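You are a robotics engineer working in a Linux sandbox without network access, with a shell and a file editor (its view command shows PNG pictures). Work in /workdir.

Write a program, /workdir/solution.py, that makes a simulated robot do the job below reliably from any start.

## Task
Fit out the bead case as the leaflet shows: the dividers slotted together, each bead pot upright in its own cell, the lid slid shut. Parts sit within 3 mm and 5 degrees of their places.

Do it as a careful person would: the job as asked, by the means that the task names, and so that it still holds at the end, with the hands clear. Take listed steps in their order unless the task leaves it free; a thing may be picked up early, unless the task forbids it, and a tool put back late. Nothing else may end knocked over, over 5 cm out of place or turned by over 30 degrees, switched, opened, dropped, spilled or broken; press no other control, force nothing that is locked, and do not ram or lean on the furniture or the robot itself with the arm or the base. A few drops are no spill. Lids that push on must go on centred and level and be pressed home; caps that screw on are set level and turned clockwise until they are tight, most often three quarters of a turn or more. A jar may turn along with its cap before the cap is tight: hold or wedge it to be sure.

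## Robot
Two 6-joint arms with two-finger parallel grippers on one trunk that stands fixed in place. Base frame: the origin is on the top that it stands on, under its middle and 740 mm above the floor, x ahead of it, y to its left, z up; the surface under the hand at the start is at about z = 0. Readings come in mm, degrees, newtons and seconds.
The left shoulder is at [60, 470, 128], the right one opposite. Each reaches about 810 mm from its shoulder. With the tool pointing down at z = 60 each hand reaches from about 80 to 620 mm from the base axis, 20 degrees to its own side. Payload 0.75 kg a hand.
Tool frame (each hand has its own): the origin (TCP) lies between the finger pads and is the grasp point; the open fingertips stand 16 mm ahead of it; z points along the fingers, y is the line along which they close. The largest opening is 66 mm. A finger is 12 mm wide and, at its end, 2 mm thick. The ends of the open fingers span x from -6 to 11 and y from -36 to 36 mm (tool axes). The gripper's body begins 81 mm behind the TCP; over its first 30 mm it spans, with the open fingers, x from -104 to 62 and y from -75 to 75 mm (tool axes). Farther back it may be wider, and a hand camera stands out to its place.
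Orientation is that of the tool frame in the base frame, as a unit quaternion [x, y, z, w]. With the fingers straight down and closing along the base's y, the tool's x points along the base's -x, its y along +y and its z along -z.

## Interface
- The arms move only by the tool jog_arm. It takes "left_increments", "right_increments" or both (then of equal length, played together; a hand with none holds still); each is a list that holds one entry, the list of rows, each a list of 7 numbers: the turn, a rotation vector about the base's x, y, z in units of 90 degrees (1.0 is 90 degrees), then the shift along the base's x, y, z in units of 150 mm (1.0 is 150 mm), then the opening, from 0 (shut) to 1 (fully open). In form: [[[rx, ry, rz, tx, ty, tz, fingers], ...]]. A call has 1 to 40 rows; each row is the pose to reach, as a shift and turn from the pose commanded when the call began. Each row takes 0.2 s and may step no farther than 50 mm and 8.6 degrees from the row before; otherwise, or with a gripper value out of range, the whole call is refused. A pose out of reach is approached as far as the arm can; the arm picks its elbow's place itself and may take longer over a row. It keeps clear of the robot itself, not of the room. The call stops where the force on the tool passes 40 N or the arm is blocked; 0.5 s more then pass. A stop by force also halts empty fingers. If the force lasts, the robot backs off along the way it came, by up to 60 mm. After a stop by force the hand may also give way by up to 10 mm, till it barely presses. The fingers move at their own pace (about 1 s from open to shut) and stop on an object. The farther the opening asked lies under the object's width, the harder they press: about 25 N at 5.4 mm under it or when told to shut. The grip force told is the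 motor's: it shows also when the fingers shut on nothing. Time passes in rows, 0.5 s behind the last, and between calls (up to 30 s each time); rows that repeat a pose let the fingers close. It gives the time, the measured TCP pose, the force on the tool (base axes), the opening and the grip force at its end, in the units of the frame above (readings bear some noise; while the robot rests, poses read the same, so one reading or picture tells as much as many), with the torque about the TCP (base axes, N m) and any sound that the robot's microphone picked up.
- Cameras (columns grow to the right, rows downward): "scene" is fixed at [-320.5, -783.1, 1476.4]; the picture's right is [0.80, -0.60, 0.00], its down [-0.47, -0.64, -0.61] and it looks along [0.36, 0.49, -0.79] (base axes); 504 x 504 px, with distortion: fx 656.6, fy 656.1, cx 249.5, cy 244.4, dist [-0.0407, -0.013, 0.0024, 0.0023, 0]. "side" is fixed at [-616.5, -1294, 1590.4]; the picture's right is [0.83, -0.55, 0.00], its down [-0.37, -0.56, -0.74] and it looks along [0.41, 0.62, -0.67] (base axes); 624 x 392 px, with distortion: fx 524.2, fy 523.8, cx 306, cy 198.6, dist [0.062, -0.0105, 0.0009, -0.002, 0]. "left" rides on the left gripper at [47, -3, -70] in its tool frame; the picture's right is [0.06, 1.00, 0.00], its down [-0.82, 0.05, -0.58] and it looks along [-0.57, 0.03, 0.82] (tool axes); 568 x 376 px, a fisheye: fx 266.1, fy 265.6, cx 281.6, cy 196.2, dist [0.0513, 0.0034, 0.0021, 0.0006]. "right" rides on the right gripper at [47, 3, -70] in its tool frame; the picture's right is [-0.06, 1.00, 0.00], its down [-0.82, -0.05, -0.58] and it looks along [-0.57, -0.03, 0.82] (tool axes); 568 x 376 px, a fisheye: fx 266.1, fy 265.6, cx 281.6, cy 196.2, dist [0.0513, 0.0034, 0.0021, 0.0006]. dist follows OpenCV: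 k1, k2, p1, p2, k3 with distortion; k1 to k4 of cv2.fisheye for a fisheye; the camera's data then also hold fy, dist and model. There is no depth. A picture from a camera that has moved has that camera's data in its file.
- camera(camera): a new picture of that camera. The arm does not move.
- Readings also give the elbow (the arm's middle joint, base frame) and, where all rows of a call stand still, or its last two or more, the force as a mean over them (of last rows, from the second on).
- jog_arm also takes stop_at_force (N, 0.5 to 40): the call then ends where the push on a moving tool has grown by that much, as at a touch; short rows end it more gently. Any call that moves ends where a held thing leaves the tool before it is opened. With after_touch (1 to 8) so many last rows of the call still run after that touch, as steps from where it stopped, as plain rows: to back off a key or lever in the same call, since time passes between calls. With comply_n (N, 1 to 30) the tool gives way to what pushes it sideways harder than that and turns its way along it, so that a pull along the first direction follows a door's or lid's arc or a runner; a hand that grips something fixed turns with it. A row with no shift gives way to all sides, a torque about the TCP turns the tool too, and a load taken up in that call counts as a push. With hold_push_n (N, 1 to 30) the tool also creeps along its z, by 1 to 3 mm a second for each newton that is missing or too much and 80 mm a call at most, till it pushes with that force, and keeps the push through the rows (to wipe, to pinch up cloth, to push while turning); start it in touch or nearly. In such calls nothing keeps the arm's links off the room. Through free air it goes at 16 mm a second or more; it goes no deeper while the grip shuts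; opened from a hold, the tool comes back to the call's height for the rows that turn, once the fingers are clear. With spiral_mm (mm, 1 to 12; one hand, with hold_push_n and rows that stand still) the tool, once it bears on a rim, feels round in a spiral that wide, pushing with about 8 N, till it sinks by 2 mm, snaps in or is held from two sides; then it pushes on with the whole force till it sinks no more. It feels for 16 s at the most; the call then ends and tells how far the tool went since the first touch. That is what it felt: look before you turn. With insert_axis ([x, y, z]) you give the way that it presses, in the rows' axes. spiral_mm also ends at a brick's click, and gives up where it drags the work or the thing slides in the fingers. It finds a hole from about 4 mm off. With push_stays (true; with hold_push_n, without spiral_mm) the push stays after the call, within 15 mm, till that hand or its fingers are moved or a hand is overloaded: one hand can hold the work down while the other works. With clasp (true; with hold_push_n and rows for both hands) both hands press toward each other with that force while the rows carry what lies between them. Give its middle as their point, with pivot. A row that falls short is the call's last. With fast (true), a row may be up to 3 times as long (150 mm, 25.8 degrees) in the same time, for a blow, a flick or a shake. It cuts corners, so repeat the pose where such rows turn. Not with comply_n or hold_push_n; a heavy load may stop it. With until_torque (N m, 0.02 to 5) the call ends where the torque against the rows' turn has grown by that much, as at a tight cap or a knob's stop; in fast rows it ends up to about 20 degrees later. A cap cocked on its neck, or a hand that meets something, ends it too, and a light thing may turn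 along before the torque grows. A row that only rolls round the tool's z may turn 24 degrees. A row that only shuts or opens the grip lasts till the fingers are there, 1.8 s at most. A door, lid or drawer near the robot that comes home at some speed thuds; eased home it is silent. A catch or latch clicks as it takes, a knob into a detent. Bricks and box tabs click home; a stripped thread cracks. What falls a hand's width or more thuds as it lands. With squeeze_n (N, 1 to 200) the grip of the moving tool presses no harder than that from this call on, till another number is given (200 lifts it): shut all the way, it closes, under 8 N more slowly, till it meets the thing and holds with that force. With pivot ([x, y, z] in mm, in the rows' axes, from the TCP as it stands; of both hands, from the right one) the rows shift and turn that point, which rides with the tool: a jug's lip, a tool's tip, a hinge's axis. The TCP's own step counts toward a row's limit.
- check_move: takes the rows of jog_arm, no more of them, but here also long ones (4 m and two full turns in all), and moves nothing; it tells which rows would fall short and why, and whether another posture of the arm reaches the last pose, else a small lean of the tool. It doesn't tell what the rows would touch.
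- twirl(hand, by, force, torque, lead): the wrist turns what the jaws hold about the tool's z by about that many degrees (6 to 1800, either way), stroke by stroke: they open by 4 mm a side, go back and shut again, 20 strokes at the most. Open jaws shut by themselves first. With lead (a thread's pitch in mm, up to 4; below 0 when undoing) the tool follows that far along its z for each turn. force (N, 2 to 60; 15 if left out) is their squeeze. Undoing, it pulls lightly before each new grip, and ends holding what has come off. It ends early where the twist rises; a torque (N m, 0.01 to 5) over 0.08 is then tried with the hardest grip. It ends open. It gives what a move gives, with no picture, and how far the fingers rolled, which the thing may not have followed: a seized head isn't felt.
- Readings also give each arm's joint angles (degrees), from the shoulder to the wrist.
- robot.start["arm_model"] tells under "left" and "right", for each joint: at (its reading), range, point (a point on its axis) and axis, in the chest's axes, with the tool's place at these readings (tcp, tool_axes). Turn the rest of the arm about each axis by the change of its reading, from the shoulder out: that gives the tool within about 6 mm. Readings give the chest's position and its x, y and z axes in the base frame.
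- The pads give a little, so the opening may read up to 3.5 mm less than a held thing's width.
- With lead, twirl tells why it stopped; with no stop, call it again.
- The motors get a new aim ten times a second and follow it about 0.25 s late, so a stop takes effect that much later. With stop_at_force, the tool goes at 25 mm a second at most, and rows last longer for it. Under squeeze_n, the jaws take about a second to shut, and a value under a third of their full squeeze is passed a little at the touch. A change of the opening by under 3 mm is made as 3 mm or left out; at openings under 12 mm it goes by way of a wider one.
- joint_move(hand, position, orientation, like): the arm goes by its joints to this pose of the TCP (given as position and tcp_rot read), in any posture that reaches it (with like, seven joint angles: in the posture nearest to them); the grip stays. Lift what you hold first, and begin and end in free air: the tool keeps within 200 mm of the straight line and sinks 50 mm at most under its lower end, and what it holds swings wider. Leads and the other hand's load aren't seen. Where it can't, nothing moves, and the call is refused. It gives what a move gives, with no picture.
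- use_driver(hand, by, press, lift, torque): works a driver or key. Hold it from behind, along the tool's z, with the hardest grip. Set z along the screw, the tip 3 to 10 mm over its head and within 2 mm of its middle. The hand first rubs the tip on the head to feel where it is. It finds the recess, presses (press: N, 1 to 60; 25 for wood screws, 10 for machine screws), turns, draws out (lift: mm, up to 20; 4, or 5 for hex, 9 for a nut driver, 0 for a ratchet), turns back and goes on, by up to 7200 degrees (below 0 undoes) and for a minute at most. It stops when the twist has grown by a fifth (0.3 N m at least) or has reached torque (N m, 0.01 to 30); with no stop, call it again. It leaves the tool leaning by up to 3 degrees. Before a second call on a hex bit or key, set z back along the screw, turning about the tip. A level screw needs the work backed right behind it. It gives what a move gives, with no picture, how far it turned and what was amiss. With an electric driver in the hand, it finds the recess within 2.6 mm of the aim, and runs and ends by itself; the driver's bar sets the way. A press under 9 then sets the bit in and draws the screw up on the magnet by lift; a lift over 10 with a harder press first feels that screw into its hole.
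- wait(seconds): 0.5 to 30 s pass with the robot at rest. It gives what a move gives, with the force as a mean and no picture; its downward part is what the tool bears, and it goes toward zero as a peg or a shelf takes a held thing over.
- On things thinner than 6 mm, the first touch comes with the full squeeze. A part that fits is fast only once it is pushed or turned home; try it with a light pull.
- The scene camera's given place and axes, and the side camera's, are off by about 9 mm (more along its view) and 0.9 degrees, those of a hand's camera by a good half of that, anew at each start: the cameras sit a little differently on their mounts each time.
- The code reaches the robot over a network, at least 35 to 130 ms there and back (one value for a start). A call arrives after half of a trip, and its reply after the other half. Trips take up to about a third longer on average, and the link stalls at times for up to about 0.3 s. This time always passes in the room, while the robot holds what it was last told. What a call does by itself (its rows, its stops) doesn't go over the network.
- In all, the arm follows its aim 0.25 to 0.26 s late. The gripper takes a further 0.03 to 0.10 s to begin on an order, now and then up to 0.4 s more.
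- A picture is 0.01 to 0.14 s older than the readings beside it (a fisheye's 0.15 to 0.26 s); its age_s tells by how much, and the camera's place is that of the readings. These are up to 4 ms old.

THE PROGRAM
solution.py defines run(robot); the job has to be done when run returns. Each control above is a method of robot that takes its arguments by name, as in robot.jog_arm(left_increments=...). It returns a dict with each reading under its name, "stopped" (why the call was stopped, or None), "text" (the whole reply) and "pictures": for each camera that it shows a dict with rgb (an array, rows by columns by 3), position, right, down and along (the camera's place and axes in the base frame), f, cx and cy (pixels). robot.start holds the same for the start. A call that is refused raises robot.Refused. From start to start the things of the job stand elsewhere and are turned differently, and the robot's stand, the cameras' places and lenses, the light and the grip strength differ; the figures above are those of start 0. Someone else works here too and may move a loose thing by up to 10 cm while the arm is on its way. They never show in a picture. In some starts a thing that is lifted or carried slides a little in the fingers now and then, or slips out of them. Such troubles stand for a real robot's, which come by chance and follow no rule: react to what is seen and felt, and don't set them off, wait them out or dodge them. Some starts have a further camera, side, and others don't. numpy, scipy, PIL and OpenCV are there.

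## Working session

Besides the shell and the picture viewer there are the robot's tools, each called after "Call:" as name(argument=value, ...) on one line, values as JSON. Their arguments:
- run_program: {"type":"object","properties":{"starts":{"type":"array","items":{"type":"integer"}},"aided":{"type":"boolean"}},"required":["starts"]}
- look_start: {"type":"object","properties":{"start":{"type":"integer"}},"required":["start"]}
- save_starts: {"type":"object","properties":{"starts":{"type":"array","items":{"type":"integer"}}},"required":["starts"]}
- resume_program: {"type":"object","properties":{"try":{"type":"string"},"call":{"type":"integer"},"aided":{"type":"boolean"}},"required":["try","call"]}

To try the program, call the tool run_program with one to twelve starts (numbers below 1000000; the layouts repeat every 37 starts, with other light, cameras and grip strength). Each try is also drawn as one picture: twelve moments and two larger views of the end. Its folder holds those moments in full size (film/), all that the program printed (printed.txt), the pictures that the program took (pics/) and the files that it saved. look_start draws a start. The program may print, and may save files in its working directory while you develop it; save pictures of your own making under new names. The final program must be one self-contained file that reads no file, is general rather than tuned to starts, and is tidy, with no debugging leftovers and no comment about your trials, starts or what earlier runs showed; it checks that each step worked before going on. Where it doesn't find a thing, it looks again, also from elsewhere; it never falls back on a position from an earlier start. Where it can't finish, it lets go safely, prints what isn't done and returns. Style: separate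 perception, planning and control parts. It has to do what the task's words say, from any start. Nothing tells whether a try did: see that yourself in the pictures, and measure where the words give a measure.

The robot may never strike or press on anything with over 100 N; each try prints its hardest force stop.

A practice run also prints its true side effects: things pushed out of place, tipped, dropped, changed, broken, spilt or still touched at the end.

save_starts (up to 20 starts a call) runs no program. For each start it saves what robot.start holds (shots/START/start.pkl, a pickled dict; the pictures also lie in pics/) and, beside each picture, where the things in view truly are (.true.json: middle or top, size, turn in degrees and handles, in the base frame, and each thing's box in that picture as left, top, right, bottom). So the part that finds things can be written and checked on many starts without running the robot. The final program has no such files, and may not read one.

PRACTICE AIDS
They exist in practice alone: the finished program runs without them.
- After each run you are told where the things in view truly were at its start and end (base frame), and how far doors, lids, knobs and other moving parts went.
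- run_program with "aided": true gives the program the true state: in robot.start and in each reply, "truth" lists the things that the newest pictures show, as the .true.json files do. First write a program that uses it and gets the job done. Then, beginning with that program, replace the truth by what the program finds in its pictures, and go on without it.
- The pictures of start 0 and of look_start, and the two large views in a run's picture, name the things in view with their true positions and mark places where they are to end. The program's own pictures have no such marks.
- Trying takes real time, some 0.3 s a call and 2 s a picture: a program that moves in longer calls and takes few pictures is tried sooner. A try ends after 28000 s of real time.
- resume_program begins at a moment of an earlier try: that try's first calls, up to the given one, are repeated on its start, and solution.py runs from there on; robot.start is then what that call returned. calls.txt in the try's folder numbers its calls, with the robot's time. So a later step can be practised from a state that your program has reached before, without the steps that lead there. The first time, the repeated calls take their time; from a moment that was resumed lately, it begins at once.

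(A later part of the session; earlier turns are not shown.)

```bash
cd /workdir && cat src/55_planner.py
```

```text
# ======================================================================================
# Planning
# ======================================================================================

SAFE_HEIGHT, OVER_POTS, MARGINS = 80.0, 62.0, (20, 8, 4)
FOOT_BARRED, FOOT_FREE = 0.0, 35.0
LONG_SLOTS = [shift(x, 0, CASE_FLOOR + DIVIDER_HIGH) for x in (26, -26)]
SHORT_SLOTS = [shift(0, y, CASE_FLOOR + DIVIDER_HIGH) @ turn(z=90) for y in (30, -30)]
CELLS = [shift(x, y, CASE_FLOOR + 20) for x in (52, 0, -52) for y in (60, 0, -60)]
LID_SHUT, LID_AT_MOUTH, MOUTH_MIDDLE = shift(0, -4, 48.0), 184.0, 2.9
GROUND = Solid([(-900, 900, -1200, 1200, -200, -BOARD_TOP), (-160, 160, -400, 400, -BOARD_TOP, 0)])
WALLS = Solid([(375, 600, -1200, 1200, -20, 1200), (-900, 600, 680, 900, -20, 1200)])
LEAFLET = shift(185, 30, -BOARD_TOP) @ turn(y=30), Solid([(0, 150, -177, 177, 0, 380)])
UNEXPLORED = Solid([(-900, 900, -1200, 1200, -200, 105), (530, 900, -1200, 1200, 0, 1200), (-900, 900, 640, 900, 0, 1200)])


@dataclass
class Grip:
    """The tool's pose on a part, what it costs, and the part's width between the fingers."""
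    pose: np.ndarray
    cost: float
    width: float


@dataclass
class Handling:
    """How a kind of part is held: its grips, its symmetries, and the fingers' play around it."""
    grips: list
    spins: list
    approach_plays: tuple
    release_plays: tuple


def pinch(point, yaw=0.0, pitch=0.0, roll=0.0, beyond=0.0):
    """The tool's pose with the middle of its fingertips at a point, or a little beyond it."""
    return shift(*point) @ downward(yaw, pitch, roll) @ shift(z=beyond) @ shift(*-TIP)


BRACE = pinch((0, 101, 44), -90, -22)
POT_HANDLING = Handling(
    [Grip(pinch((0, 0, 13.5), 0, pitch, roll), abs(pitch) / 80 + abs(roll) / 50, 35)
     for pitch in (0, -12, 12, -24, 24) for roll in (0, -5, 5)]
    + [Grip(pinch((0, 0, 13), 0, pitch, beyond=2), 0.4, 35) for pitch in (-45, 45, -55, 55)]
    + [Grip(pinch((0, 0, 0), 0, pitch, beyond=4), 0.2, 35) for pitch in (-90, 90, -75, 75, -105, 105)]
    + [Grip(pinch((0, 0, -11), 0, pitch, beyond=2), 0.4, 35) for pitch in (-130, 130, 180)]
    + [Grip(pinch((0, 0, 0), yaw, pitch, beyond=-5.5), 0.9, 33) for pitch in (-90, 90) for yaw in (0, 7.5)]
    + [Grip(pinch((0, 0, 0), roll=roll, beyond=beyond), 0.4 - beyond / 20, 39.2)
       for roll in (-90, 90) for beyond in (2, -6, -11.5)],
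    [turn(z=yaw) for yaw in range(0, 360, 15)], (23, 15, 8, 4.5), (11, 6, 3.6))
ROLLING_TOUCH = Grip(pinch((0, 0, 0), roll=90, beyond=-13.5), 0, 0)
DIVIDER_HANDLING = Handling(
    [Grip(pinch((0, 0, 1), 90, pitch), abs(pitch) / 80, 4) for pitch in (0, -12, 12, -24, 24, -34, 34)],
    [turn(), turn(z=180)], (20, 12), (11,))
LID_HANDLING = Handling(
    [Grip(pinch((0, -75, 7), yaw, pitch), abs(pitch) / 80, 13.2) for yaw in (0, 180) for pitch in (0, -12, 12)],
    [turn()], (21,), (11,))


def handling(thing):
    return POT_HANDLING if is_pot(thing) else DIVIDER_HANDLING if thing.shape.slim else LID_HANDLING


@dataclass
class Stance:
    """How an arm meets a part that lies at some pose."""
    cost: float
    spin: np.ndarray
    gap: float
    rise: float
    room: float


@dataclass
class Move:
    """One hand takes a part and sets it down at a pose."""
    side: str
    grip: Grip
    take: Stance
    pose: np.ndarray
    leave: Stance


def strain(q):
    """A cost for an arm that is stretched out or whose wrist is nearly straight or much turned."""
    return 0.02 * max(0, 48 - q[2]) + 0.02 * max(0, 30 - q[4]) + 0.002 * abs(q[3]) + 0.0005 * abs(q[5])


class Planner:
    """Chooses grips, places to look from and ways that keep clear of everything known."""

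    def __init__(self, world, permits):
        self.world, self.permits, self.random = world, permits, np.random.default_rng(1)
        self.explored, self.stands, self.failures, self.spare = False, {}, [], 7.0

    def fixtures(self):
        placed = [(shift(), post(60, 0, 1200))]
        for wrist in self.world.wrists.values():
            foot = shift(*wrist.arm.shoulder[:2])
            placed += [(foot, post(108, 0, 20)), (foot, post(68, 0, 165))]
        if not self.explored:
            return placed + [(shift(), UNEXPLORED)]
        board = self.world.board.pose()
        return placed + list(self.stands.values()) + [(board, WALLS), (board @ LEAFLET[0], LEAFLET[1])]

    def note_stand(self, thing):
        """A part that is ready to hand rests on low holders; they stay in the way."""
        low, high = thing.shape.skin.min(0), thing.shape.skin.max(0)
        top = BOARD_TOP + LID_REST - thing.pose()[2, 3]
        self.stands[thing] = thing.pose(), Solid([(low[0] - 9, high[0] + 9, low[1], high[1], top - 20, top)])

    def obstacles(self, *without, extra=()):
        ground = [(self.world.board.pose(), GROUND)] if self.explored else []
        return Solids(self.fixtures() + ground + self.world.placed(*without) + list(extra))

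    def airspace(self, side, *without, other_at=()):
        """What an arm on its way must avoid, also wherever a pot may have been put meanwhile."""
        other = self.world.wrists[self.world.other(side)]
        arms = [(pose, Solid(solid.solid + (-20, 20) * 3, solid.rounding and solid.rounding + 20))
                for q in (other.q, *other_at) for pose, solid in other.solids(q, other.gap)]
        return self.obstacles(*without, extra=[*arms, (shift(), Solid([(-900, 900, -1200, 1200, -200, OVER_POTS)]))])

    def comfortable(self, side, q, foot_room=FOOT_FREE):
        """Whether each joint has some range to spare, with the elbow bent and the wrist unflipped."""
        arm = self.world.wrists[side].arm
        within = (arm.limits[:, 0] + 6 < q).all() and (q < arm.limits[:, 1] - 6).all()
        return within and q[2] > 27 and abs(q[3]) < 110 and q[4] > 15 and (q[2] < 100 or arm.foot_room(q) > foot_room)

    def reach(self, side, tool, foot_room=FOOT_FREE):
        q = self.world.wrists[side].readings(tool)
        return q if q is not None and self.comfortable(side, q, foot_room) else None

    def allowed(self, side, tool, rise, gap):
        """Whether the robot lets a hand go down to a pose near its own foot, with a little to spare."""
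        wrist = self.world.wrists[side]
        nearer = shift(*self.spare * unit((wrist.arm.shoulder - tool[:3, 3]) * (1, 1, 0))) @ tool
        postures = [wrist.readings(shift(z=height) @ nearer) for height in (rise + 100, rise, rise / 2, 0)]
        return all(q is not None for q in postures) and self.permits(side, postures, gap)

    def clearance(self, side, q, gap, solids, load=None):
        """How far an arm, its hand and the points of its load keep from the solids."""
        wrist = self.world.wrists[side]
        base, (elbow, joint, _, tool) = wrist.links(q)
        fingers, body = hand_skin(round(gap))
        tool = base @ tool
        limbs = solids.distances(apply(base, np.linspace(elbow, joint, 5))).min(0) - (65, 35, 35, 35, 40)
        room = min(solids.gap(apply(tool, fingers)), solids.gap(apply(tool, body)) - 5, limbs.min())
        return room if load is None else min(room, solids.gap(apply(tool, load)))

    def lifted(self, side, q, height):
        """A posture above another: straight above, or else swung up about the shoulder."""
        tool = self.world.wrists[side].pose(q=q)
        straight = self.reach(side, shift(z=height) @ tool, FOOT_BARRED)
        return straight if straight is not None else q - (0, math.degrees(height / 550), 0, 0, 0, 0)

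    def rest(self, side):
        """A posture in which an arm is out of the way."""
        arm = self.world.wrists[side].arm
        return arm.solve(shift(*arm.shoulder[:2] * (1, 0.92) + (270, 0), 280) @ downward())

    def line(self, side, a, b, step):
        """Postures on the straight way between two others, about a step apart at the tool."""
        arm = self.world.wrists[side].arm
        tools = np.array([arm.forward(q)[:3, 3] for q in np.linspace(a, b, 5)])
        count = math.ceil(max(np.linalg.norm(np.diff(tools, axis=0), axis=1).sum(), 4.5 * np.abs(b - a).max(), 1) / step)
        return np.linspace(a, b, count + 1)[1:]

    def path(self, side, goal, gap, thing=None):
        """Corners of a free way from an arm's posture to another."""
        wrist = self.world.wrists[side]
        solids = self.airspace(side, thing)
        load = thing and apply(inverse(wrist.pose()) @ thing.pose(), thing.shape.skin)

        def room(q):
            return min(self.clearance(side, q, gap, solids, load), wrist.arm.foot_room(q) - FOOT_FREE + 10)

        ends = [(wrist.arm.forward(q), room(q) - 3) for q in (wrist.q, goal)]

        @functools.cache
        def leeway(a, b):
            """The least clearance on a leg; near either end, only what is less than there counts."""
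            least = math.inf
            for q in self.line(side, np.array(a), np.array(b), 18):
                tool, here = wrist.arm.forward(q), room(q)
                if here < min(at_end + 0.15 * apart(tool, end)[0] for end, at_end in ends):
                    least = min(least, here)
                    if least < MARGINS[-1]:
                        break
            return least

        ups, downs = ([tuple(self.lifted(side, q, h) if h else q) for h in (0, 35, 80, 150)] for q in (wrist.q, goal))
        middles = [(), (self.lifted(side, (wrist.q + goal) / 2, 120),), (self.rest(side),)]
        ways = sorted(itertools.product(range(3), range(4), range(4)), key=lambda way: 3 * way[0] + way[1] + way[2])
        for _ in range(40):
            near = (wrist.q, goal)[self.random.integers(2)]
            q = near + (self.rest(side) - near) * self.random.uniform(0, 0.6) + self.random.normal(0, 10, 6)
            if self.comfortable(side, q):
                ways += [(len(middles), k, k) for k in (0, 2)]
                middles.append((q,))
        for margin, (middle, i, j) in itertools.product(MARGINS, ways):
            corners = list(dict.fromkeys([ups[0], ups[i], *map(tuple, middles[middle]), downs[j], downs[0]]))
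            if all(leeway(a, b) >= margin for a, b in zip(corners, corners[1:])):
                return np.array(corners)
        raise Trouble(f"the {side} arm has no free way")

    def stance(self, side, thing, pose, grip, plays, solids):
        """The easiest way to have a part at a pose in a grip; None if there is none."""
        rise = max(SAFE_HEIGHT - apply(pose, thing.shape.skin)[:, 2].min(), 25)
        arm, gaps, options, best = self.world.wrists[side].arm, np.add(plays, grip.width), [], None
        for spin in handling(thing).spins:
            tool = pose @ spin @ grip.pose
            aslant = abs(tool[2, 1]) > 0.2 or tool[2, 2] > -0.55
            if not aslant and (high := self.reach(side, shift(z=rise) @ tool, FOOT_BARRED)) is not None:
                if (low := self.reach(side, tool, FOOT_BARRED)) is not None:
                    cramped = max(0, FOOT_FREE - min(arm.foot_room(low), arm.foot_room(high)))
                    failed = sum(side == hand and np.less(apart(tool, tried), (15, 8)).all() for hand, tried in self.failures)
                    options.append((strain(low) + 0.3 * strain(high) + 0.015 * cramped + 0.3 * failed, cramped, spin, low, high))
        for effort, cramped, spin, low, high in sorted(options, key=lambda option: option[0]):
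            if best and effort >= best.cost:
                break
            headroom = self.clearance(side, high, gaps[0], solids)
            effort += 0.03 * max(0, 25 - headroom)
            for rank, gap in enumerate(gaps if headroom > 6 else ()):
                if best is None or effort + 0.15 * rank < best.cost:
                    room = self.clearance(side, low, gap, solids)
                    if -2.5 < room < 12:
                        room = min(room, *(self.clearance(side, low, g, solids) for g in np.linspace(grip.width, gap, 4)[:3]))
                    cost = effort + 0.15 * rank + 0.04 * max(0, 8 - room) + 0.25 * max(0, 2 - room)
                    if room > (-2.5 if thing.shape.slim else -0.3) and (best is None or cost < best.cost):
                        if not cramped or self.allowed(side, pose @ spin @ grip.pose, rise, gap):
                            best = Stance(cost, spin, gap, rise, room)
        return best

    def route(self, thing, target, waystations):
        """The first move of the cheapest series that brings a part to a target, if need be by waystations."""
        kind, solids, wrists = handling(thing), self.obstacles(thing), self.world.wrists
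        poses = [thing.pose(), target, *waystations]
        holds = list(itertools.product(SIDES, kind.grips))
        free_holds = range(len(holds))
        holds += [(side, Grip(inverse(poses[0]) @ wrist.pose(), 0, wrist.gap + 0.5))
                  for side, wrist in wrists.items() if thing.carrier is wrist]

        @functools.cache
        def stance(place, hold, taking):
            if place == 0 and len(holds) > len(free_holds):
                return Stance(0, turn(), 0, 0, 0) if hold not in free_holds else None
            side, grip = holds[hold]
            return self.stance(side, thing, poses[place], grip, kind.approach_plays if taking else kind.release_plays, solids)

        def moves(a, b):
            for hold in range(len(holds)) if a == 0 else free_holds:
                if (take := stance(a, hold, True)) and (leave := stance(b, hold, False)):
                    side, grip = holds[hold]
                    yield 1 + grip.cost + take.cost + leave.cost, Move(side, grip, take, poses[b], leave)

        last = 1 + min((holds[k][1].cost + end.cost for k in free_holds if (end := stance(1, k, False))), default=math.inf)
        ticket, done = itertools.count(), set()
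        queue = [(0, next(ticket), 0, None, 0, None)]
        while queue and last < math.inf:
            _, _, spent, origin, place, first = heapq.heappop(queue)
            if origin is not None and place not in done:
                cost, move = min(moves(origin, place), key=lambda option: option[0], default=(0, None))
                if move:
                    guess = spent + cost + last * (place != 1)
                    heapq.heappush(queue, (guess, next(ticket), spent + cost, None, place, first or move))
            elif place == 1 and origin is None:
                return first
            elif place not in done:
                done.add(place)
                for onward in range(1, len(poses)):
                    guess = spent + (1.8 + last if onward != 1 else 0)
                    heapq.heappush(queue, (guess, next(ticket), spent, place, onward, first))
        self.spare /= 2
        raise Trouble(f"no hand can bring the {thing.name} to its place")

    def free_places(self, thing):
        """Free places on the board or the table: some roomy, some that both arms reach."""
        board, case = self.world.board.pose(), self.world.case.pose()
        local = lattice(np.arange(-225, 140, 15.0), np.arange(-240, 380, 15.0), [25])
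        points = apply(board, local[np.abs(np.abs(local[:, 0]) - 160) > 24])
        points = points[(np.abs(apply(inverse(case), points)[:, :2]) > (84, 96)).any(1)]
        low = [(pose, Solid(solid.solid + (0, 0, 0, 0, 0, 30), solid.rounding)) for pose, solid in self.fixtures()]
        room = Solids(low + self.world.placed(thing)).distances(points).min(0)
        spans = np.array([np.linalg.norm((points - wrist.arm.shoulder)[:, :2], axis=1) for wrist in self.world.wrists.values()])
        spots = []
        for merit, count in ((np.minimum(room, 90) - 0.15 * np.abs(spans.min(0) - 400), 5),
                             (np.minimum(room, 45) - 0.4 * np.maximum(spans.max(0), 500), 4)):
            merit[room < 28] = -math.inf
            for _ in range(count):
                if merit.max() > -math.inf:
                    spots.append(points[np.argmax(merit)])
                    merit[np.linalg.norm(points - spots[-1], axis=1) < 55] = -math.inf
        return [shift(*spot[:2], self.world.ground(spot)) for spot in spots]

    def pot_waystations(self, pot):
        """Poses in which a pot may be stood or laid."""
        places = self.free_places(pot)
        stations = [place @ shift(z=20) for place in places]
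        if lean(pot.pose()) > 120:
            stations += [place @ shift(z=20) @ turn(y=180) for place in places[:3]]
        if lean(pot.pose()) > 30:
            stations += [place @ shift(z=17.8) @ turn(z=yaw) @ turn(y=90) for place in places[:3] for yaw in range(0, 360, 60)]
        return stations

    def vantages(self, blank, target, merit, distances, slant=28, aside=0.0, other_at=(), count=30):
        """Postures from which a camera, as in the view blank, looks at a target; the best first."""
        side, options = blank.side, []
        solids = self.airspace(side, other_at=other_at)
        for _ in range(100 * count):
            attitude = downward(*self.random.uniform((-180, -slant, -slant), (180, slant, slant)))
            ray = unit(np.r_[self.random.uniform((-0.5, -aside), (-0.15, aside)), 1])
            eye = target - apply(attitude, ray) * self.random.uniform(*distances)
            q = self.reach(side, shift(*eye - apply(attitude, blank.wrist.mount_guess[:3, 3])) @ attitude)
            if q is not None and strain(q) < 0.5 and self.clearance(side, q, FULL_GAP, solids) > 25:
                view = copy.copy(blank)
                view.q, view.other_q, view.other_gap = q, blank.other.q, blank.other.gap
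                options.append((merit(view), q))
                if len(options) == count:
                    break
        return [q for _, q in sorted(options, key=lambda option: -option[0])]
```

```bash
cd /workdir && cat src/80_job.py
```

```text
# ======================================================================================
# The job: fitting out the case
# ======================================================================================

ATTEMPTS = 10
DIVIDER_STAGES = (57, 48, 39, 31, 21, 10, -1)
FIRST_BAR, LAST_BAR, SEATED_DEGREES = 1.8, 2.7, 3.5


class Job:
    def __init__(self, robot):
        self.world = world = World({side: Arm(side, robot.start) for side in SIDES})
        self.planner = Planner(world, lambda side, *way: self.hands[side].drive.permits(*way))
        link = Link(robot, world)
        self.hands = {side: Hand(link, self.planner, side) for side in SIDES}
        self.scout = Scout(world, self.planner, self.hands)
        self.steps = dict([*zip(world.long, LONG_SLOTS), *zip(world.short, SHORT_SLOTS), *zip(world.pots, CELLS),
                           (world.lid, LID_SHUT)])
        self.bars = dict.fromkeys(self.steps, FIRST_BAR)

    def prepare(self):
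        self.scout.survey()
        for thing in (*self.world.long, *self.world.short, self.world.lid):
            self.planner.note_stand(thing)

    def offset(self, thing, place):
        """How far a part is from a place in the case, in mm and degrees."""
        relation = inverse(self.world.case.pose() @ place) @ thing.pose()
        relation[2, 3] = max(relation[2, 3], 0)
        if thing.shape.slim and abs(relation[1, 3]) < 5:
            relation[1, 3] = 0
        angle = lean(relation) if is_pot(thing) else min(apart(spin, relation)[1] for spin in handling(thing).spins)
        return np.linalg.norm(relation[:3, 3]), angle

    def seated(self, thing):
        """Whether a part sits in its place."""
        if thing.carrier is not self.world.case:
            return False
        distance, angle = self.offset(thing, self.steps[thing])
        return distance < self.bars[thing] and angle < SEATED_DEGREES

    def plan(self, thing):
        case = self.world.case.pose()
        if is_pot(thing):
            waystations = self.planner.pot_waystations(thing)
        else:
            kin = next(group for group in (self.world.long, self.world.short, [thing]) if thing in group)
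            waystations = [case @ self.steps[other] for other in kin if other is not thing and not self.seated(other)]
            waystations += [self.planner.stands[thing][0]] * (thing.shape.slim and thing.carrier is not None)
        return self.planner.route(thing, case @ self.steps[thing], waystations)

    def fit(self, thing):
        """Brings a part to its place, by as many moves and new tries as it takes."""
        upset = False
        for _ in range(ATTEMPTS):
            if self.seated(thing):
                break
            try:
                if upset:
                    self.withdraw()
                    if not (self.lid_engaged() and isinstance(thing.carrier, Wrist)):
                        self.scout.take_stock(self.world.pots if is_pot(thing) else [thing])
                upset = False
                if not self.seated(thing):
                    self.move(thing)
            except Trouble as trouble:
                print(f"Trying the {thing.name} again:", trouble)
                upset = True
        self.bars[thing] = LAST_BAR
        if not self.seated(thing):
            raise Trouble(f"the {thing.name} cannot be brought to its place")

    def move(self, thing):
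        """Brings a part to its place or one move nearer to it."""
        held = isinstance(thing.carrier, Wrist)
        if thing.carrier is self.world.case:
            self.bars[thing] = min(self.bars[thing] + 0.2, LAST_BAR)
        if not held:
            self.scout.search()
            if is_pot(thing) and 30 < lean(thing.pose()) < 150:
                self.scout.examine_lying(thing)
        move = self.plan(thing)
        hand = self.scout.alone(move.side)
        if not held:
            self.pick(hand, thing, move)
        if thing is self.world.lid:
            self.slide_in(hand, thing, move)
        else:
            self.set_down(hand, thing, move)

    def withdraw(self):
        """Brings low hands straight up; empty fingers open a little first."""
        for hand in self.hands.values():
            load = hand.load
            points = apply(load.pose(), load.shape.skin) if load else apply(hand.wrist.pose(), TIP[None])
            if not load and hand.drive.opening == 0:
                hand.drive.set_fingers(max(hand.wrist.gap + 6, 14))
            if points[:, 2].min() < SAFE_HEIGHT - 4 and not (load is self.world.lid and self.lid_engaged()):
                hand.lift(SAFE_HEIGHT + 5 - points[:, 2].min())

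    def pick(self, hand, thing, move):
        grip, planned = move.take.spin @ move.grip.pose, thing.pose()
        self.planner.failures.append((hand.side, planned @ grip))
        above_top = apply(planned, thing.shape.skin)[:, 2].max() - apply(planned @ grip, TIP)[2] + 9
        hand.travel_to(shift(z=move.take.rise) @ planned @ grip, move.take.gap)
        for height in (above_top, 0):
            view = self.scout.look(hand)
            if thing.carrier is self.world.case:
                self.scout.confirm([view], self.world.case)
            if not self.scout.confirm([view], thing) and (is_pot(thing) or thing.carrier is None):
                thing.lose()
            if any(part.local is None for part in self.world.parts) or apart(planned, thing.pose())[0] > 8:
                raise Trouble("something has been moved")
            hand.slide(shift(z=height) @ thing.pose() @ grip)
            hand.settle(shift(z=height) @ thing.pose() @ grip, 1.2, 1.5 if height == 0 else 3)
        hand.grasp(thing, move.take.spin, move.grip)
        if not (thing is self.world.lid and self.lid_engaged()):
            hand.lift(move.take.rise)
        self.planner.failures.pop()

    def measure(self, thing, *hands):
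        """Sees how a held part sits in the fingers and where the case is; gives the views."""
        views, case = [self.scout.look(hand) for hand in hands], self.world.case
        if self.scout.confirm(views, case) is False and (not is_pot(thing) or apart(thing.pose(), case.pose())[0] < 130):
            raise Trouble("the case does not show where it was")
        if not self.scout.confirm(views, thing):
            raise Trouble(f"the {thing.name} does not show where it should be")
        return views

    def set_down(self, hand, thing, move):
        world, helper = self.world, self.hands[self.world.other(hand.side)]
        inside = world.ground(move.pose[:3, 3]) > BOARD_TOP
        support = world.case if inside else world.board
        place = inverse(support.pose()) @ move.pose

        def goal(height):
            return shift(z=height) @ support.pose() @ place @ move.leave.spin @ hand.grip()

        hand.travel_to(goal(move.leave.rise))
        eyes = [hand]
        if not is_pot(thing) and self.scout.watch(helper.side, [thing, world.case], other_at=[hand.wrist.readings(goal(0))]):
            eyes = [helper, hand]
        views = self.measure(thing, *eyes)
        if not is_pot(thing):
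            world.align(views, thing)
        if np.greater(apart(move.grip.pose, hand.grip()), (4, 5)).any():
            raise Trouble(f"the {thing.name} sits otherwise in the fingers than planned")
        if is_pot(thing):
            self.lower_pot(hand, goal)
            pose = shift(*(thing.pose() - support.pose() @ place)[:2, 3]) @ support.pose() @ place
            doubt = lying_doubt(2, 2) if lean(pose) > 30 else level_doubt(1.5, 0.1, 0.25)
        else:
            self.lower_divider(hand, goal, eyes)
            pose, doubt = thing.pose(), free_doubt(1, 1)
        hand.drive.set_fingers(move.leave.gap)
        thing.put(pose, doubt, support if inside else None)
        hand.lift(move.leave.rise)
        self.measure(thing, *eyes)

    def lower_pot(self, hand, goal):
        """Measures a pot for the last time above the dividers, which hide it farther down."""
        hand.slide(goal(30), 5.0)
        self.measure(hand.load, hand)
        hand.settle(goal(30), 0.8, 2.5, 3)
        hand.slide(goal(5), 5.0)
        hand.settle(goal(5), 0.8, 2.5, 4)
        hand.slide(goal(-1), 5.0, touching=True)
        hand.settle(goal(-1), 1.0, 2.0, 3)

    def lower_divider(self, hand, goal, eyes):
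        """Goes down by stages; a divider that catches and tips in the fingers is levelled a stage higher."""
        stage = 0
        for _ in range(3 * len(DIVIDER_STAGES)):
            height, grip = DIVIDER_STAGES[stage], hand.grip()
            hand.slide(goal(height), 5.0, touching=height < 25)
            self.measure(hand.load, *eyes)
            if apart(grip, hand.grip())[1] > 1.8:
                stage = max(stage - 1, 0)
                continue
            hand.settle(goal(height), 0.8 if height > 25 else 1.2, 2.0, 4)
            stage += 1
            if stage == len(DIVIDER_STAGES):
                return
        hand.slide(goal(DIVIDER_STAGES[stage]), 5.0, touching=True)
        raise Trouble(f"the {hand.load.name} keeps catching on something")

    def lid_out(self):
        """How far the lid is from being shut, along its grooves."""
        return -(inverse(self.world.case.pose() @ LID_SHUT) @ self.world.lid.pose())[1, 3]

    def lid_engaged(self):
        lid = self.world.lid
        return lid.local is not None and self.lid_out() < LID_AT_MOUTH - 2 and self.offset(lid, shift(y=-self.lid_out()) @ LID_SHUT)[0] < 5

    def lid_goal(self, hand, out, height):
        return self.world.case.pose() @ shift(0, -out, height) @ LID_SHUT @ hand.grip()

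    def brace(self, helper):
        """Sets the fingertips behind the case, which would otherwise slide away before the lid."""
        case = self.world.case
        helper.travel_to(case.pose() @ shift(0, 12, 45) @ BRACE)
        for away in (shift(0, 7, 18), shift(0, 2, 0)):
            self.scout.confirm([self.scout.look(helper)], case)
            helper.slide(case.pose() @ away @ BRACE)
        helper.settle(case.pose() @ BRACE, 1.0, 3.0)

    def slide_in(self, hand, lid, move):
        world, helper = self.world, self.hands[self.world.other(hand.side)]
        goal = functools.partial(self.lid_goal, hand)
        if not self.lid_engaged():
            hand.travel_to(goal(LID_AT_MOUTH + 14, 25))
            self.scout.watch(helper.side, [lid, world.case], other_at=[hand.wrist.readings(goal(LID_AT_MOUTH, 0))])
            for out in (LID_AT_MOUTH + 9, LID_AT_MOUTH + 5):
                self.measure(lid, helper, hand)
                hand.slide(goal(out, MOUTH_MIDDLE))
                hand.settle(goal(out, MOUTH_MIDDLE), 1.2, 1.5)
            self.measure(lid, helper, hand)
        self.brace(helper)
        try:
            if not self.lid_engaged():
                self.enter(hand, helper)
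            self.push_home(hand, helper)
            hand.slide(hand.wrist.pose(), touching=True)
            if not self.lid_engaged():
                raise Trouble("the lid is not in its grooves")
            hand.drive.set_fingers(move.leave.gap)
            lid.put(world.case.pose() @ shift(y=-self.lid_out()) @ LID_SHUT, (0.05, 0.05, 0.2, 0.3, 1, 0.2), world.case)
            hand.lift(45)
        finally:
            helper.slide(shift(0, 10, 45) @ helper.wrist.pose(), touching=True)
        self.measure(lid, helper, hand)

    def enter(self, hand, helper):
        """Leads the lid's nose over the sill and under the lips of the grooves."""
        goal = functools.partial(self.lid_goal, hand)
        for _ in range(4):
            self.measure(self.world.lid, helper, hand)
            hand.settle(goal(LID_AT_MOUTH + 2.5, MOUTH_MIDDLE), 1.0, 1.0, 8)
            for out, height in ((LID_AT_MOUTH - 4, MOUTH_MIDDLE), (LID_AT_MOUTH - 14, 1.2)):
                hand.slide(goal(out, height), 2.0, touching=True)
                self.measure(self.world.lid, helper, hand)
            if self.lid_out() < LID_AT_MOUTH - 6:
                return
            hand.slide(goal(LID_AT_MOUTH + 6, MOUTH_MIDDLE), touching=True)
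        raise Trouble("the lid does not enter its grooves")

    def push_home(self, hand, helper):
        """Pushes the lid on in stages, and a little harder where it lags."""
        beyond = 4.0
        while (out := self.lid_out()) > 0.8 and beyond < 18:
            aim = max(out - 45, 0)
            hand.slide(self.lid_goal(hand, aim - beyond, 0.8), 5.0, touching=True)
            self.measure(self.world.lid, helper, hand)
            beyond += 4 * (out - self.lid_out() < 5)

    def let_go(self, hand):
        """Lays a held part down at the roomiest place that the hand gets to; a lid in its grooves stays there."""
        load, tool, solids = hand.load, hand.wrist.pose(), self.planner.obstacles(hand.load)
        points = apply(load.pose(), load.shape.skin)
        foot = (*points[:, :2].mean(0), points[:, 2].min() - 1)
        places = [] if load is self.world.lid and self.lid_engaged() else self.planner.free_places(load)
        poses = [shift(*place[:3, 3] - foot) @ tool for place in places]
        rooms = [(self.planner.clearance(hand.side, q, hand.wrist.gap, solids, apply(inverse(tool), points)), k)
                 for k, pose in enumerate(poses) if (q := self.planner.reach(hand.side, pose)) is not None]
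        for _, k in sorted(rooms, reverse=True):
            try:
                self.scout.alone(hand.side).travel_to(shift(z=SAFE_HEIGHT) @ poses[k])
                hand.slide(poses[k], touching=True)
                break
            except Trouble as trouble:
                print("Trying another place:", trouble)
        hand.drive.set_fingers(hand.wrist.gap + 10)
        load.put(load.pose(), free_doubt(2, 2))

    def clear_away(self):
        """Leaves both hands empty and out of the way, as far as that can be done."""
        steps = [self.withdraw, *(functools.partial(self.let_go, hand) for hand in self.hands.values() if hand.load),
                 self.withdraw, *(hand.park for hand in self.hands.values())]
        for step in steps:
            try:
                step()
            except Trouble as trouble:
                print("While clearing away:", trouble)

    def run(self):
        world = self.world
        try:
            self.prepare()
            for group in (world.long + world.short, world.pots, [world.lid]):
                for _ in range(3):
                    if not all(map(self.seated, group)):
                        for thing in group:
                            self.fit(thing)
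                        self.scout.take_stock(group)
        except Exception as trouble:
            print("Giving up:", trouble)
        self.clear_away()
        undone = [thing.name for thing in self.steps if not self.seated(thing)]
        print("Not done: " + ", ".join(undone) if undone else "Done.")


def run(robot):
    Job(robot).run()
```

```bash
cd /workdir && cat src/60_control.py src/70_scout.py
```

```text
# ======================================================================================
# Control
# ======================================================================================

SAG = np.array([0, -0.148, -0.148, 0, 0, 0])
FRICTION = np.array([0.25, 0.3, 0.45, 0.12, 0.13, 0.42])
LOADED_FRICTION = np.array([0, 0.065, 0, 0, 0, 0])
ROW_SHIFT, ROW_TURN, MOST_ROWS = 48.0, 8.3, 40


class Link:
    """The line to the robot; hands each reply's readings to the world model."""

    def __init__(self, robot, world):
        self.robot, self.world = robot, world
        world.note(robot.start)

    def call(self, name, **arguments):
        try:
            reply = getattr(self.robot, name)(**arguments)
        except self.robot.Refused as refusal:
            raise Trouble(f"{name} was refused: {refusal}") from refusal
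        if "left_position" in reply:
            self.world.note(reply)
        return reply


class Drive:
    """Moves one arm in the space of its joint readings and makes up for sag and joint friction."""

    def __init__(self, link, wrist):
        self.link, self.wrist, self.arm = link, wrist, wrist.arm
        self.aim, self.adrift = self.arm.forward(wrist.q), True
        self.opening = min(wrist.gap, FULL_GAP)
        self.bias, self.grit = np.zeros(6), np.ones(6)

    def rows(self, aims, opening):
        """Increments from the present aim; their rotation vectors run on beyond half a turn."""
        rows, last = [], np.zeros(3)
        for pose in aims:
            vector = untwist(pose @ inverse(self.aim))[:3]
            last = min(vector, vector - 360 * unit(vector), key=functools.partial(math.dist, last))
            rows.append([*last / 90, *(pose - self.aim)[:3, 3] / 150, opening / FULL_GAP])
        return {self.wrist.side + "_increments": [rows]}

    def permits(self, postures, opening):
        """Asks the robot whether the arm could go through some postures."""
        way = [*np.linspace(self.wrist.q, postures[0], 9)[1:], *postures[1:]]
        reply = self.link.call("check_move", **self.rows([self.arm.forward(self.resting(q)) for q in way], opening))
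        return "fall short" not in reply["text"]

    def play(self, aims):
        """Sends commanded poses as rows."""
        poses, last = [], self.aim
        for pose in aims:
            distance, angle = apart(last, pose)
            count = max(1, math.ceil(distance / ROW_SHIFT), math.ceil(angle / ROW_TURN))
            poses += [between(last, pose, (k + 1) / count) for k in range(count)]
            last = pose
        while poses:
            chunk = [poses.pop(0)]
            while poses and len(chunk) < MOST_ROWS and apart(self.aim, poses[0])[1] < 170:
                chunk.append(poses.pop(0))
            reply = self.link.call("jog_arm", **self.rows(chunk, self.opening))
            hitch = reply["stopped"] or next((key for key in reply if "out of reach" in key), None)
            if hitch:
                self.aim, self.adrift = self.arm.forward(self.resting(self.wrist.q)), True
                raise Trouble(f"the {self.wrist.side} arm stopped: {hitch}")
            self.aim = chunk[-1]

    def resting(self, q):
        """The command under which the arm rests at some readings."""
        return q + SAG * self.arm.loads(q) + self.bias

    def follow(self, path, learn):
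        """Leads each joint by its friction, then rests the aim where no joint creeps on."""
        path, aims = np.array([self.wrist.q, *path]), []
        for k in range(1, len(path)):
            way = np.clip((path[min(k + 1, len(path) - 1)] - path[max(k - 2, 0)]) / 0.1, -1, 1)
            aims.append(self.resting(path[k]) + way * (FRICTION + LOADED_FRICTION * self.arm.loads(path[k])) * self.grit)
        self.play([self.arm.forward(q) for q in (*aims, aims[-1], *[self.resting(path[-1])] * 3)])
        if learn:
            miss = np.clip(path[-1] - self.wrist.q, -0.5, 0.5) * np.abs(way)
            self.bias += 0.12 * miss
            self.grit = np.clip(self.grit + 0.15 * miss * way, 0.4, 2.0)

    def set_fingers(self, opening):
        self.opening = opening
        self.play([self.aim] * 3)

    def anchor(self):
        """Gives the arm an absolute aim, so that later increments start from a known pose."""
        q = self.resting(self.wrist.q)
        q += max(0, 30 - q[2]) * np.array([0, -0.7, 1, 0, -0.3, 0])
        aim = self.arm.forward(q)
        self.link.call("joint_move", hand=self.wrist.side, position=aim[:3, 3].tolist(),
                       orientation=Rotation.from_matrix(aim[:3, :3]).as_quat().tolist(), like=np.insert(q, 2, 0).tolist())
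        self.aim, self.adrift = aim, False


def eased(count):
    """Shares of a way, in steps that begin and end gently."""
    return (1 - np.cos(np.linspace(0, math.pi, count + 1)[1:])) / 2


class Hand:
    """One arm with its gripper and camera, moved to true poses in the room."""

    def __init__(self, link, planner, side):
        self.link, self.planner, self.side, self.world = link, planner, side, link.world
        self.wrist = self.world.wrists[side]
        self.drive, self.width = Drive(link, self.wrist), 0.0

    @property
    def load(self):
        return next((thing for thing in self.world.parts if thing.carrier is self.wrist), None)

    def grip(self):
        """The tool's pose on its load."""
        if self.load is None:
            raise Trouble(f"the {self.side} hand holds nothing")
        return inverse(self.load.pose()) @ self.wrist.pose()

    def picture(self):
        return View(self.world, self.side, self.link.call("camera", camera=self.side)["pictures"][self.side])

    def follow(self, path, touching=False):
        try:
            self.drive.follow(path, learn=not touching)
        except Trouble:
            self.link.call("wait", seconds=1.0)
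            raise
        finally:
            self.check_hold()

    def travel(self, q, gap=FULL_GAP):
        """Goes through free air to a posture; empty fingers open to the gap on the way."""
        if self.drive.adrift:
            self.drive.anchor()
        load, path = self.load, []
        corners = self.planner.path(self.side, q, self.wrist.gap if load else max(gap, self.wrist.gap), load)
        for a, b in zip(corners, corners[1:]):
            shares = eased(1 + len(self.planner.line(self.side, a, b, 22 if load else 28)))
            path += [a + (b - a) * share for share in shares]
        self.drive.opening = self.drive.opening if load else gap
        self.follow(path or [q])

    def travel_to(self, pose, gap=FULL_GAP):
        q = self.wrist.readings(pose)
        if q is None or q[2] < 22:
            raise Trouble(f"the {self.side} hand cannot reach that far")
        self.travel(q, gap)

    def park(self):
        rest = self.planner.rest(self.side)
        if np.abs(self.wrist.q - rest).max() > 4:
            self.travel(rest)

    def slide(self, pose, step=9.0, touching=False):
        """Moves the tool on a straight line."""
        here = self.wrist.pose()
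        distance, angle = apart(here, pose)
        count = max(1, math.ceil(distance / step), math.ceil(angle / 3))
        path = [self.wrist.readings(between(here, pose, share)) for share in eased(count)]
        if any(q is None for q in path):
            raise Trouble(f"the {self.side} hand cannot reach that far")
        self.follow(path, touching)

    def miss(self, pose):
        """How far the fingertips or the load are from where a tool pose puts them: across and up."""
        here, load = self.wrist.pose(), self.load
        points = apply(inverse(here) @ load.pose(), load.shape.skin) if load else TIP[None]
        errors = apply(here, points) - apply(pose, points)
        return np.linalg.norm(errors[:, :2], axis=1).max(), errors[np.argmax(np.abs(errors[:, 2])), 2]

    def settle(self, pose, across=0.9, up=1.8, tries=5):
        """Goes to a pose and corrects until the joints have come to rest near enough to it."""
        for _ in range(tries):
            miss = self.miss(pose)
            if miss[0] < across and abs(miss[1]) < up:
                break
            self.slide(pose)

    def lift(self, height):
        """Goes straight up, or as far up as the arm reaches."""
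        for share in (1.0, 0.8, 0.6, 0.4):
            pose = shift(z=height * share) @ self.wrist.pose()
            q = self.wrist.readings(pose)
            if q is not None and q[2] > 23:
                return self.slide(pose, touching=True)

    def check_hold(self):
        load = self.load
        if load and not 0.8 * self.width - 2 < self.wrist.gap < self.width + 3:
            load.lose()
            raise Trouble(f"the {load.name} is not in the fingers")

    def grasp(self, thing, spin, grip):
        """Shuts the fingers; they centre the part between them."""
        off = untwist(inverse(thing.pose() @ spin @ grip.pose) @ self.wrist.pose()) * (0, 1, 0, 1, 0, 1)
        self.drive.set_fingers(0.0)
        self.width = grip.width
        thing.put(self.wrist.pose() @ inverse(grip.pose @ twist(off)), free_doubt(0.3, 0.6), self.wrist)
        thing.loosen((0, 1.5, 0, 1, 0, 1))
        self.check_hold()
# ======================================================================================
# The job: looking around
# ======================================================================================

STANDING_ROAMS = [level_doubt(0.1, 0.05, 0.02), level_doubt(4, 2), level_doubt(18, 9)]
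LYING_ROAMS = [lying_doubt(0.3, 0.5), lying_doubt(5, 5)]
HELD_ROAMS = [(0.1, 0.3, 0.1, 0.15, 0.05, 0.15), (0.7, 5, 0.7, 3, 0.3, 3), (2, 18, 2, 9, 0.5, 9)]
OVERVIEWS = (("right", -40), ("left", 100), ("right", -220), ("left", 280))


class Scout:
    """Takes the cameras to where they can find, measure and check things."""

    def __init__(self, world, planner, hands):
        self.world, self.planner, self.hands, self.blank = world, planner, hands, {}

    def look(self, hand):
        """Takes a picture; pots that it shows to be gone from their places count as lost."""
        view, world = hand.picture(), self.world
        for pot in world.pots if world.lid.carrier is None else ():
            if pot.local is not None and pot.carrier in (None, world.case) and apart(view.camera(), pot.pose())[0] < 330:
                paint = world.paint(view, pot)
                if paint is not None and pot.colour.distance(paint) > 3.5 and not ((fit := world.see(view, pot, 1)) and fit.quality > 0.3):
                    pot.lose()
        return view

    def visit(self, side, target, merit, distances, **options):
        """Brings a camera to the best place that it can get to for a look at a target."""
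        for q in self.planner.vantages(self.blank[side], target, merit, distances, **options)[:4]:
            try:
                self.hands[side].travel(q)
                return self.look(self.hands[side])
            except Trouble as trouble:
                print("Looking from elsewhere:", trouble)
        return None

    def alone(self, side):
        """Parks the other hand; this one makes way first if need be."""
        hand, other = self.hands[side], self.hands[self.world.other(side)]
        try:
            other.park()
        except Trouble:
            hand.park()
            other.park()
        return hand

    def calibrate(self):
        """Finds the case and learns both arms' errors from views of it."""
        world, case, views = self.world, self.world.case, []
        for hand in self.hands.values():
            hand.park()
        for side, y in OVERVIEWS * 2:
            if case.local is None:
                hand = self.alone(side)
                hand.travel(hand.wrist.arm.solve(shift(290, y, 270) @ downward()))
                view = self.own_fingers(hand)
                world.find_case(view, 315, y)
        if case.local is None:
            raise Trouble("the case was not found")
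        for side in sorted(SIDES, key=lambda side: side != view.side):
            views += self.study_case(self.alone(side))
        for view in views:
            view.develop(world.gains[view.side])
        x, y = case.pose()[:2, 3]
        mosaic = Mosaic(views, (x - 280, x + 280, y - 600, y + 600), 5.0, world.screen)
        poses = mosaic.sweep(world.board, [BOARD_TOP], heading(case.pose()) + np.arange(-6, 7, 2), 3)
        if not world.adopt(world.board, [(pose, level_doubt(6, 1.5)) for pose in poses], views, good=0.6, looks=6):
            raise Trouble("the board was not found")
        world.recalibrate(views)
        self.planner.explored = True
        return views

    def own_fingers(self, hand):
        """Takes a picture and learns from it how the camera sits on the hand."""
        view = self.blank[hand.side] = hand.picture()
        self.world.see_fingers(view)
        return view

    def study_case(self, hand, wanted=8):
        """Looks at the case from above, then in postures that differ as much as may be."""
        world, case, views, postures = self.world, self.world.case, [], []
        middle = apply(case.pose(), (0, 0, 40))
        above = shift(middle[0] - 15, middle[1] + math.copysign(60, hand.wrist.arm.shoulder[1]), 270) @ downward()
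        hand.travel(next(q for share in np.linspace(0, 1, 9) if (q := self.planner.reach(
            hand.side, between(above, hand.wrist.pose(q=self.planner.rest(hand.side)), share))) is not None))
        view = self.own_fingers(hand)

        def merit(view):
            novelty = min(np.linalg.norm((view.q - q) * (2, 1.5, 1, 1, 1, 0.5)) for q in postures)
            return min(view.locate(apply(case.pose(), case.shape.skin))[1].mean(), 0.85) + 0.001 * min(novelty, 25 * len(postures) + 25)

        for _ in range(2 * wanted):
            postures.append(hand.wrist.q)
            if view and (fit := world.see(view, case, 0.58)) and fit.quality >= 0.58:
                world.balance(view)
                views.append(view)
                if len(views) == wanted:
                    return views
            view = self.visit(hand.side, apply(case.pose(), (0, 0, 40)), merit, (200, 290), slant=20)
        raise Trouble(f"the {hand.side} camera does not show the case well")

    def cover(self, points, views, distances):
        """Adds views until each of the points has been seen from near, as far as the arms allow."""
        def shown(view):
            rays = points - view.camera()[:3, 3]
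            length = np.linalg.norm(rays, axis=1)
            near = (length < 1.25 * distances[1]) & (rays[:, 2] < -0.68 * length)
            return near & view.locate(points + (0, 0, 20))[1] & view.locate(points, self.world.screen(view))[1]

        views, unseen = list(views), np.ones(len(points), bool)
        for view in views:
            unseen &= ~shown(view)
        while unseen.any():
            first = points[unseen][np.argmin(points[unseen, 1])]
            around = unseen & (np.linalg.norm(points - first, axis=1) < 170)
            side = SIDES[bool(points[around, 1].mean() < 0)]
            self.alone(side)
            view = self.visit(side, points[around].mean(0), lambda view: shown(view) @ (unseen + 2.0 * around), distances)
            unseen &= np.linalg.norm(points - first, axis=1) > 45
            if view:
                views.append(view)
                unseen &= ~shown(view)
        return views

    def comb(self, distances, radius=math.inf, views=()):
        """Looks for the parts whose places are not known, within a radius of where they were."""
        world, fixtures = self.world, self.planner.fixtures()
        missing = [thing for thing in world.parts if thing.local is None]
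        points = apply(world.board.pose(), lattice(np.arange(-240, 241, 30), np.arange(-420, 511, 30), [15]))
        points = points[Solids(fixtures + world.placed()).distances(points).min(0) > 8]
        if radius < math.inf:
            places = [thing.last_seen[:2] for thing in missing if thing.last_seen is not None]
            points = points[[any(math.dist(point[:2], place) < radius for place in places) for point in points]]
        if missing and len(points) and (views := self.cover(points, views, distances)):
            low, high = points.min(0) - 50, points.max(0) + 50
            world.find(missing, views, (low[0], high[0], low[1], high[1]), fixtures)

    def search(self):
        """Finds the parts whose places are not known: near where they were, then everywhere, ever closer."""
        self.comb((190, 250), 135)
        for distances in ((270, 330), (190, 240), (160, 210)):
            self.comb(distances)
        missing = [thing.name for thing in self.world.parts if thing.local is None]
        if missing:
            raise Trouble("not found: " + ", ".join(missing))

    def survey(self):
        """Finds everything; the dividers are told apart only in a closer look."""
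        self.comb((270, 330), views=self.calibrate())
        for divider in self.world.long + self.world.short:
            if divider.local is not None:
                divider.lose()
        self.search()

    def watch(self, side, things, distances=(170, 300), **options):
        """Brings a camera to where it measures some things best."""
        middle = np.mean([apply(thing.pose(), thing.shape.middle) for thing in things], 0)
        return self.visit(side, middle, lambda view: -sum(self.world.vagueness(view, thing) for thing in things),
                          distances, slant=35, aside=0.6, **options)

    def confirm(self, views, thing):
        """Whether the views show a thing about where it is expected; None if it is out of their sight."""
        held, lying, is_case = isinstance(thing.carrier, Wrist), lean(thing.pose()) > 30, thing is self.world.case
        enough = 0.46 if is_case else 0.24 if not is_pot(thing) else 0.28 if held or lying else 0.35
        roams = HELD_ROAMS if held else LYING_ROAMS if lying else STANDING_ROAMS[:2 + is_case]
        quality = self.world.follow(views, thing, roams, enough)
        return None if quality is None else quality >= enough

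    def take_stock(self, things):
        """Checks where the case is, and that those of the things that were put in it are still there."""
        world, case = self.world, self.world.case
        free = [side for side in SIDES if self.hands[side].load is None]
        if len(free) < 2 and self.confirm([self.look(hand) for hand in self.hands.values()], case):
            return
        for side in sorted(free, key=lambda side: side != self.nearest_side(case)) * 2:
            self.alone(side)
            view = self.watch(side, [case, *(thing for thing in things if thing.carrier is case)], (170, 240))
            if view and (self.confirm([view], case) or world.find_case(view, *case.pose()[:2, 3])):
                for thing in things:
                    if thing.carrier is case and not self.confirm([view], thing):
                        self.inspect(side, thing)
                return
        raise Trouble("the case does not show")

    def inspect(self, side, thing):
        """Looks twice from near for a thing in the case before it counts as lost."""
        for _ in range(2):
            view = self.watch(side, [thing], (130, 200))
            if view:
                self.confirm([view], self.world.case)
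            if view is None or thing.local is None or self.confirm([view], thing) is not False:
                return
        thing.lose()

    def nearest_side(self, thing):
        return min(SIDES, key=lambda side: np.linalg.norm(self.world.wrists[side].arm.shoulder - thing.pose()[:3, 3]))

    def examine_lying(self, pot):
        """Takes a close look at a pot on its side to be sure which end is the cap."""
        side, evidence = self.nearest_side(pot), 0.0
        self.alone(side)
        for _ in range(3):
            view = self.watch(side, [pot], (150, 200))
            if view is None or pot.local is None:
                raise Trouble(f"the {pot.name} does not show")
            pose = pot.pose()
            if not self.world.adopt(pot, [(pose @ flip, lying_doubt(3, 10)) for flip in (turn(), turn(x=180))], [view], 0.3):
                pot.lose()
                raise Trouble(f"the {pot.name} has been moved")
            evidence = evidence * np.sign(pose[:3, 2] @ pot.pose()[:3, 2]) + self.world.cap_evidence(view, pot)
            if evidence < 0:
                pot.put(pot.pose() @ turn(x=180), lying_doubt(1.5, 3))
                evidence = -evidence
            if evidence > 1.5:
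                break
```

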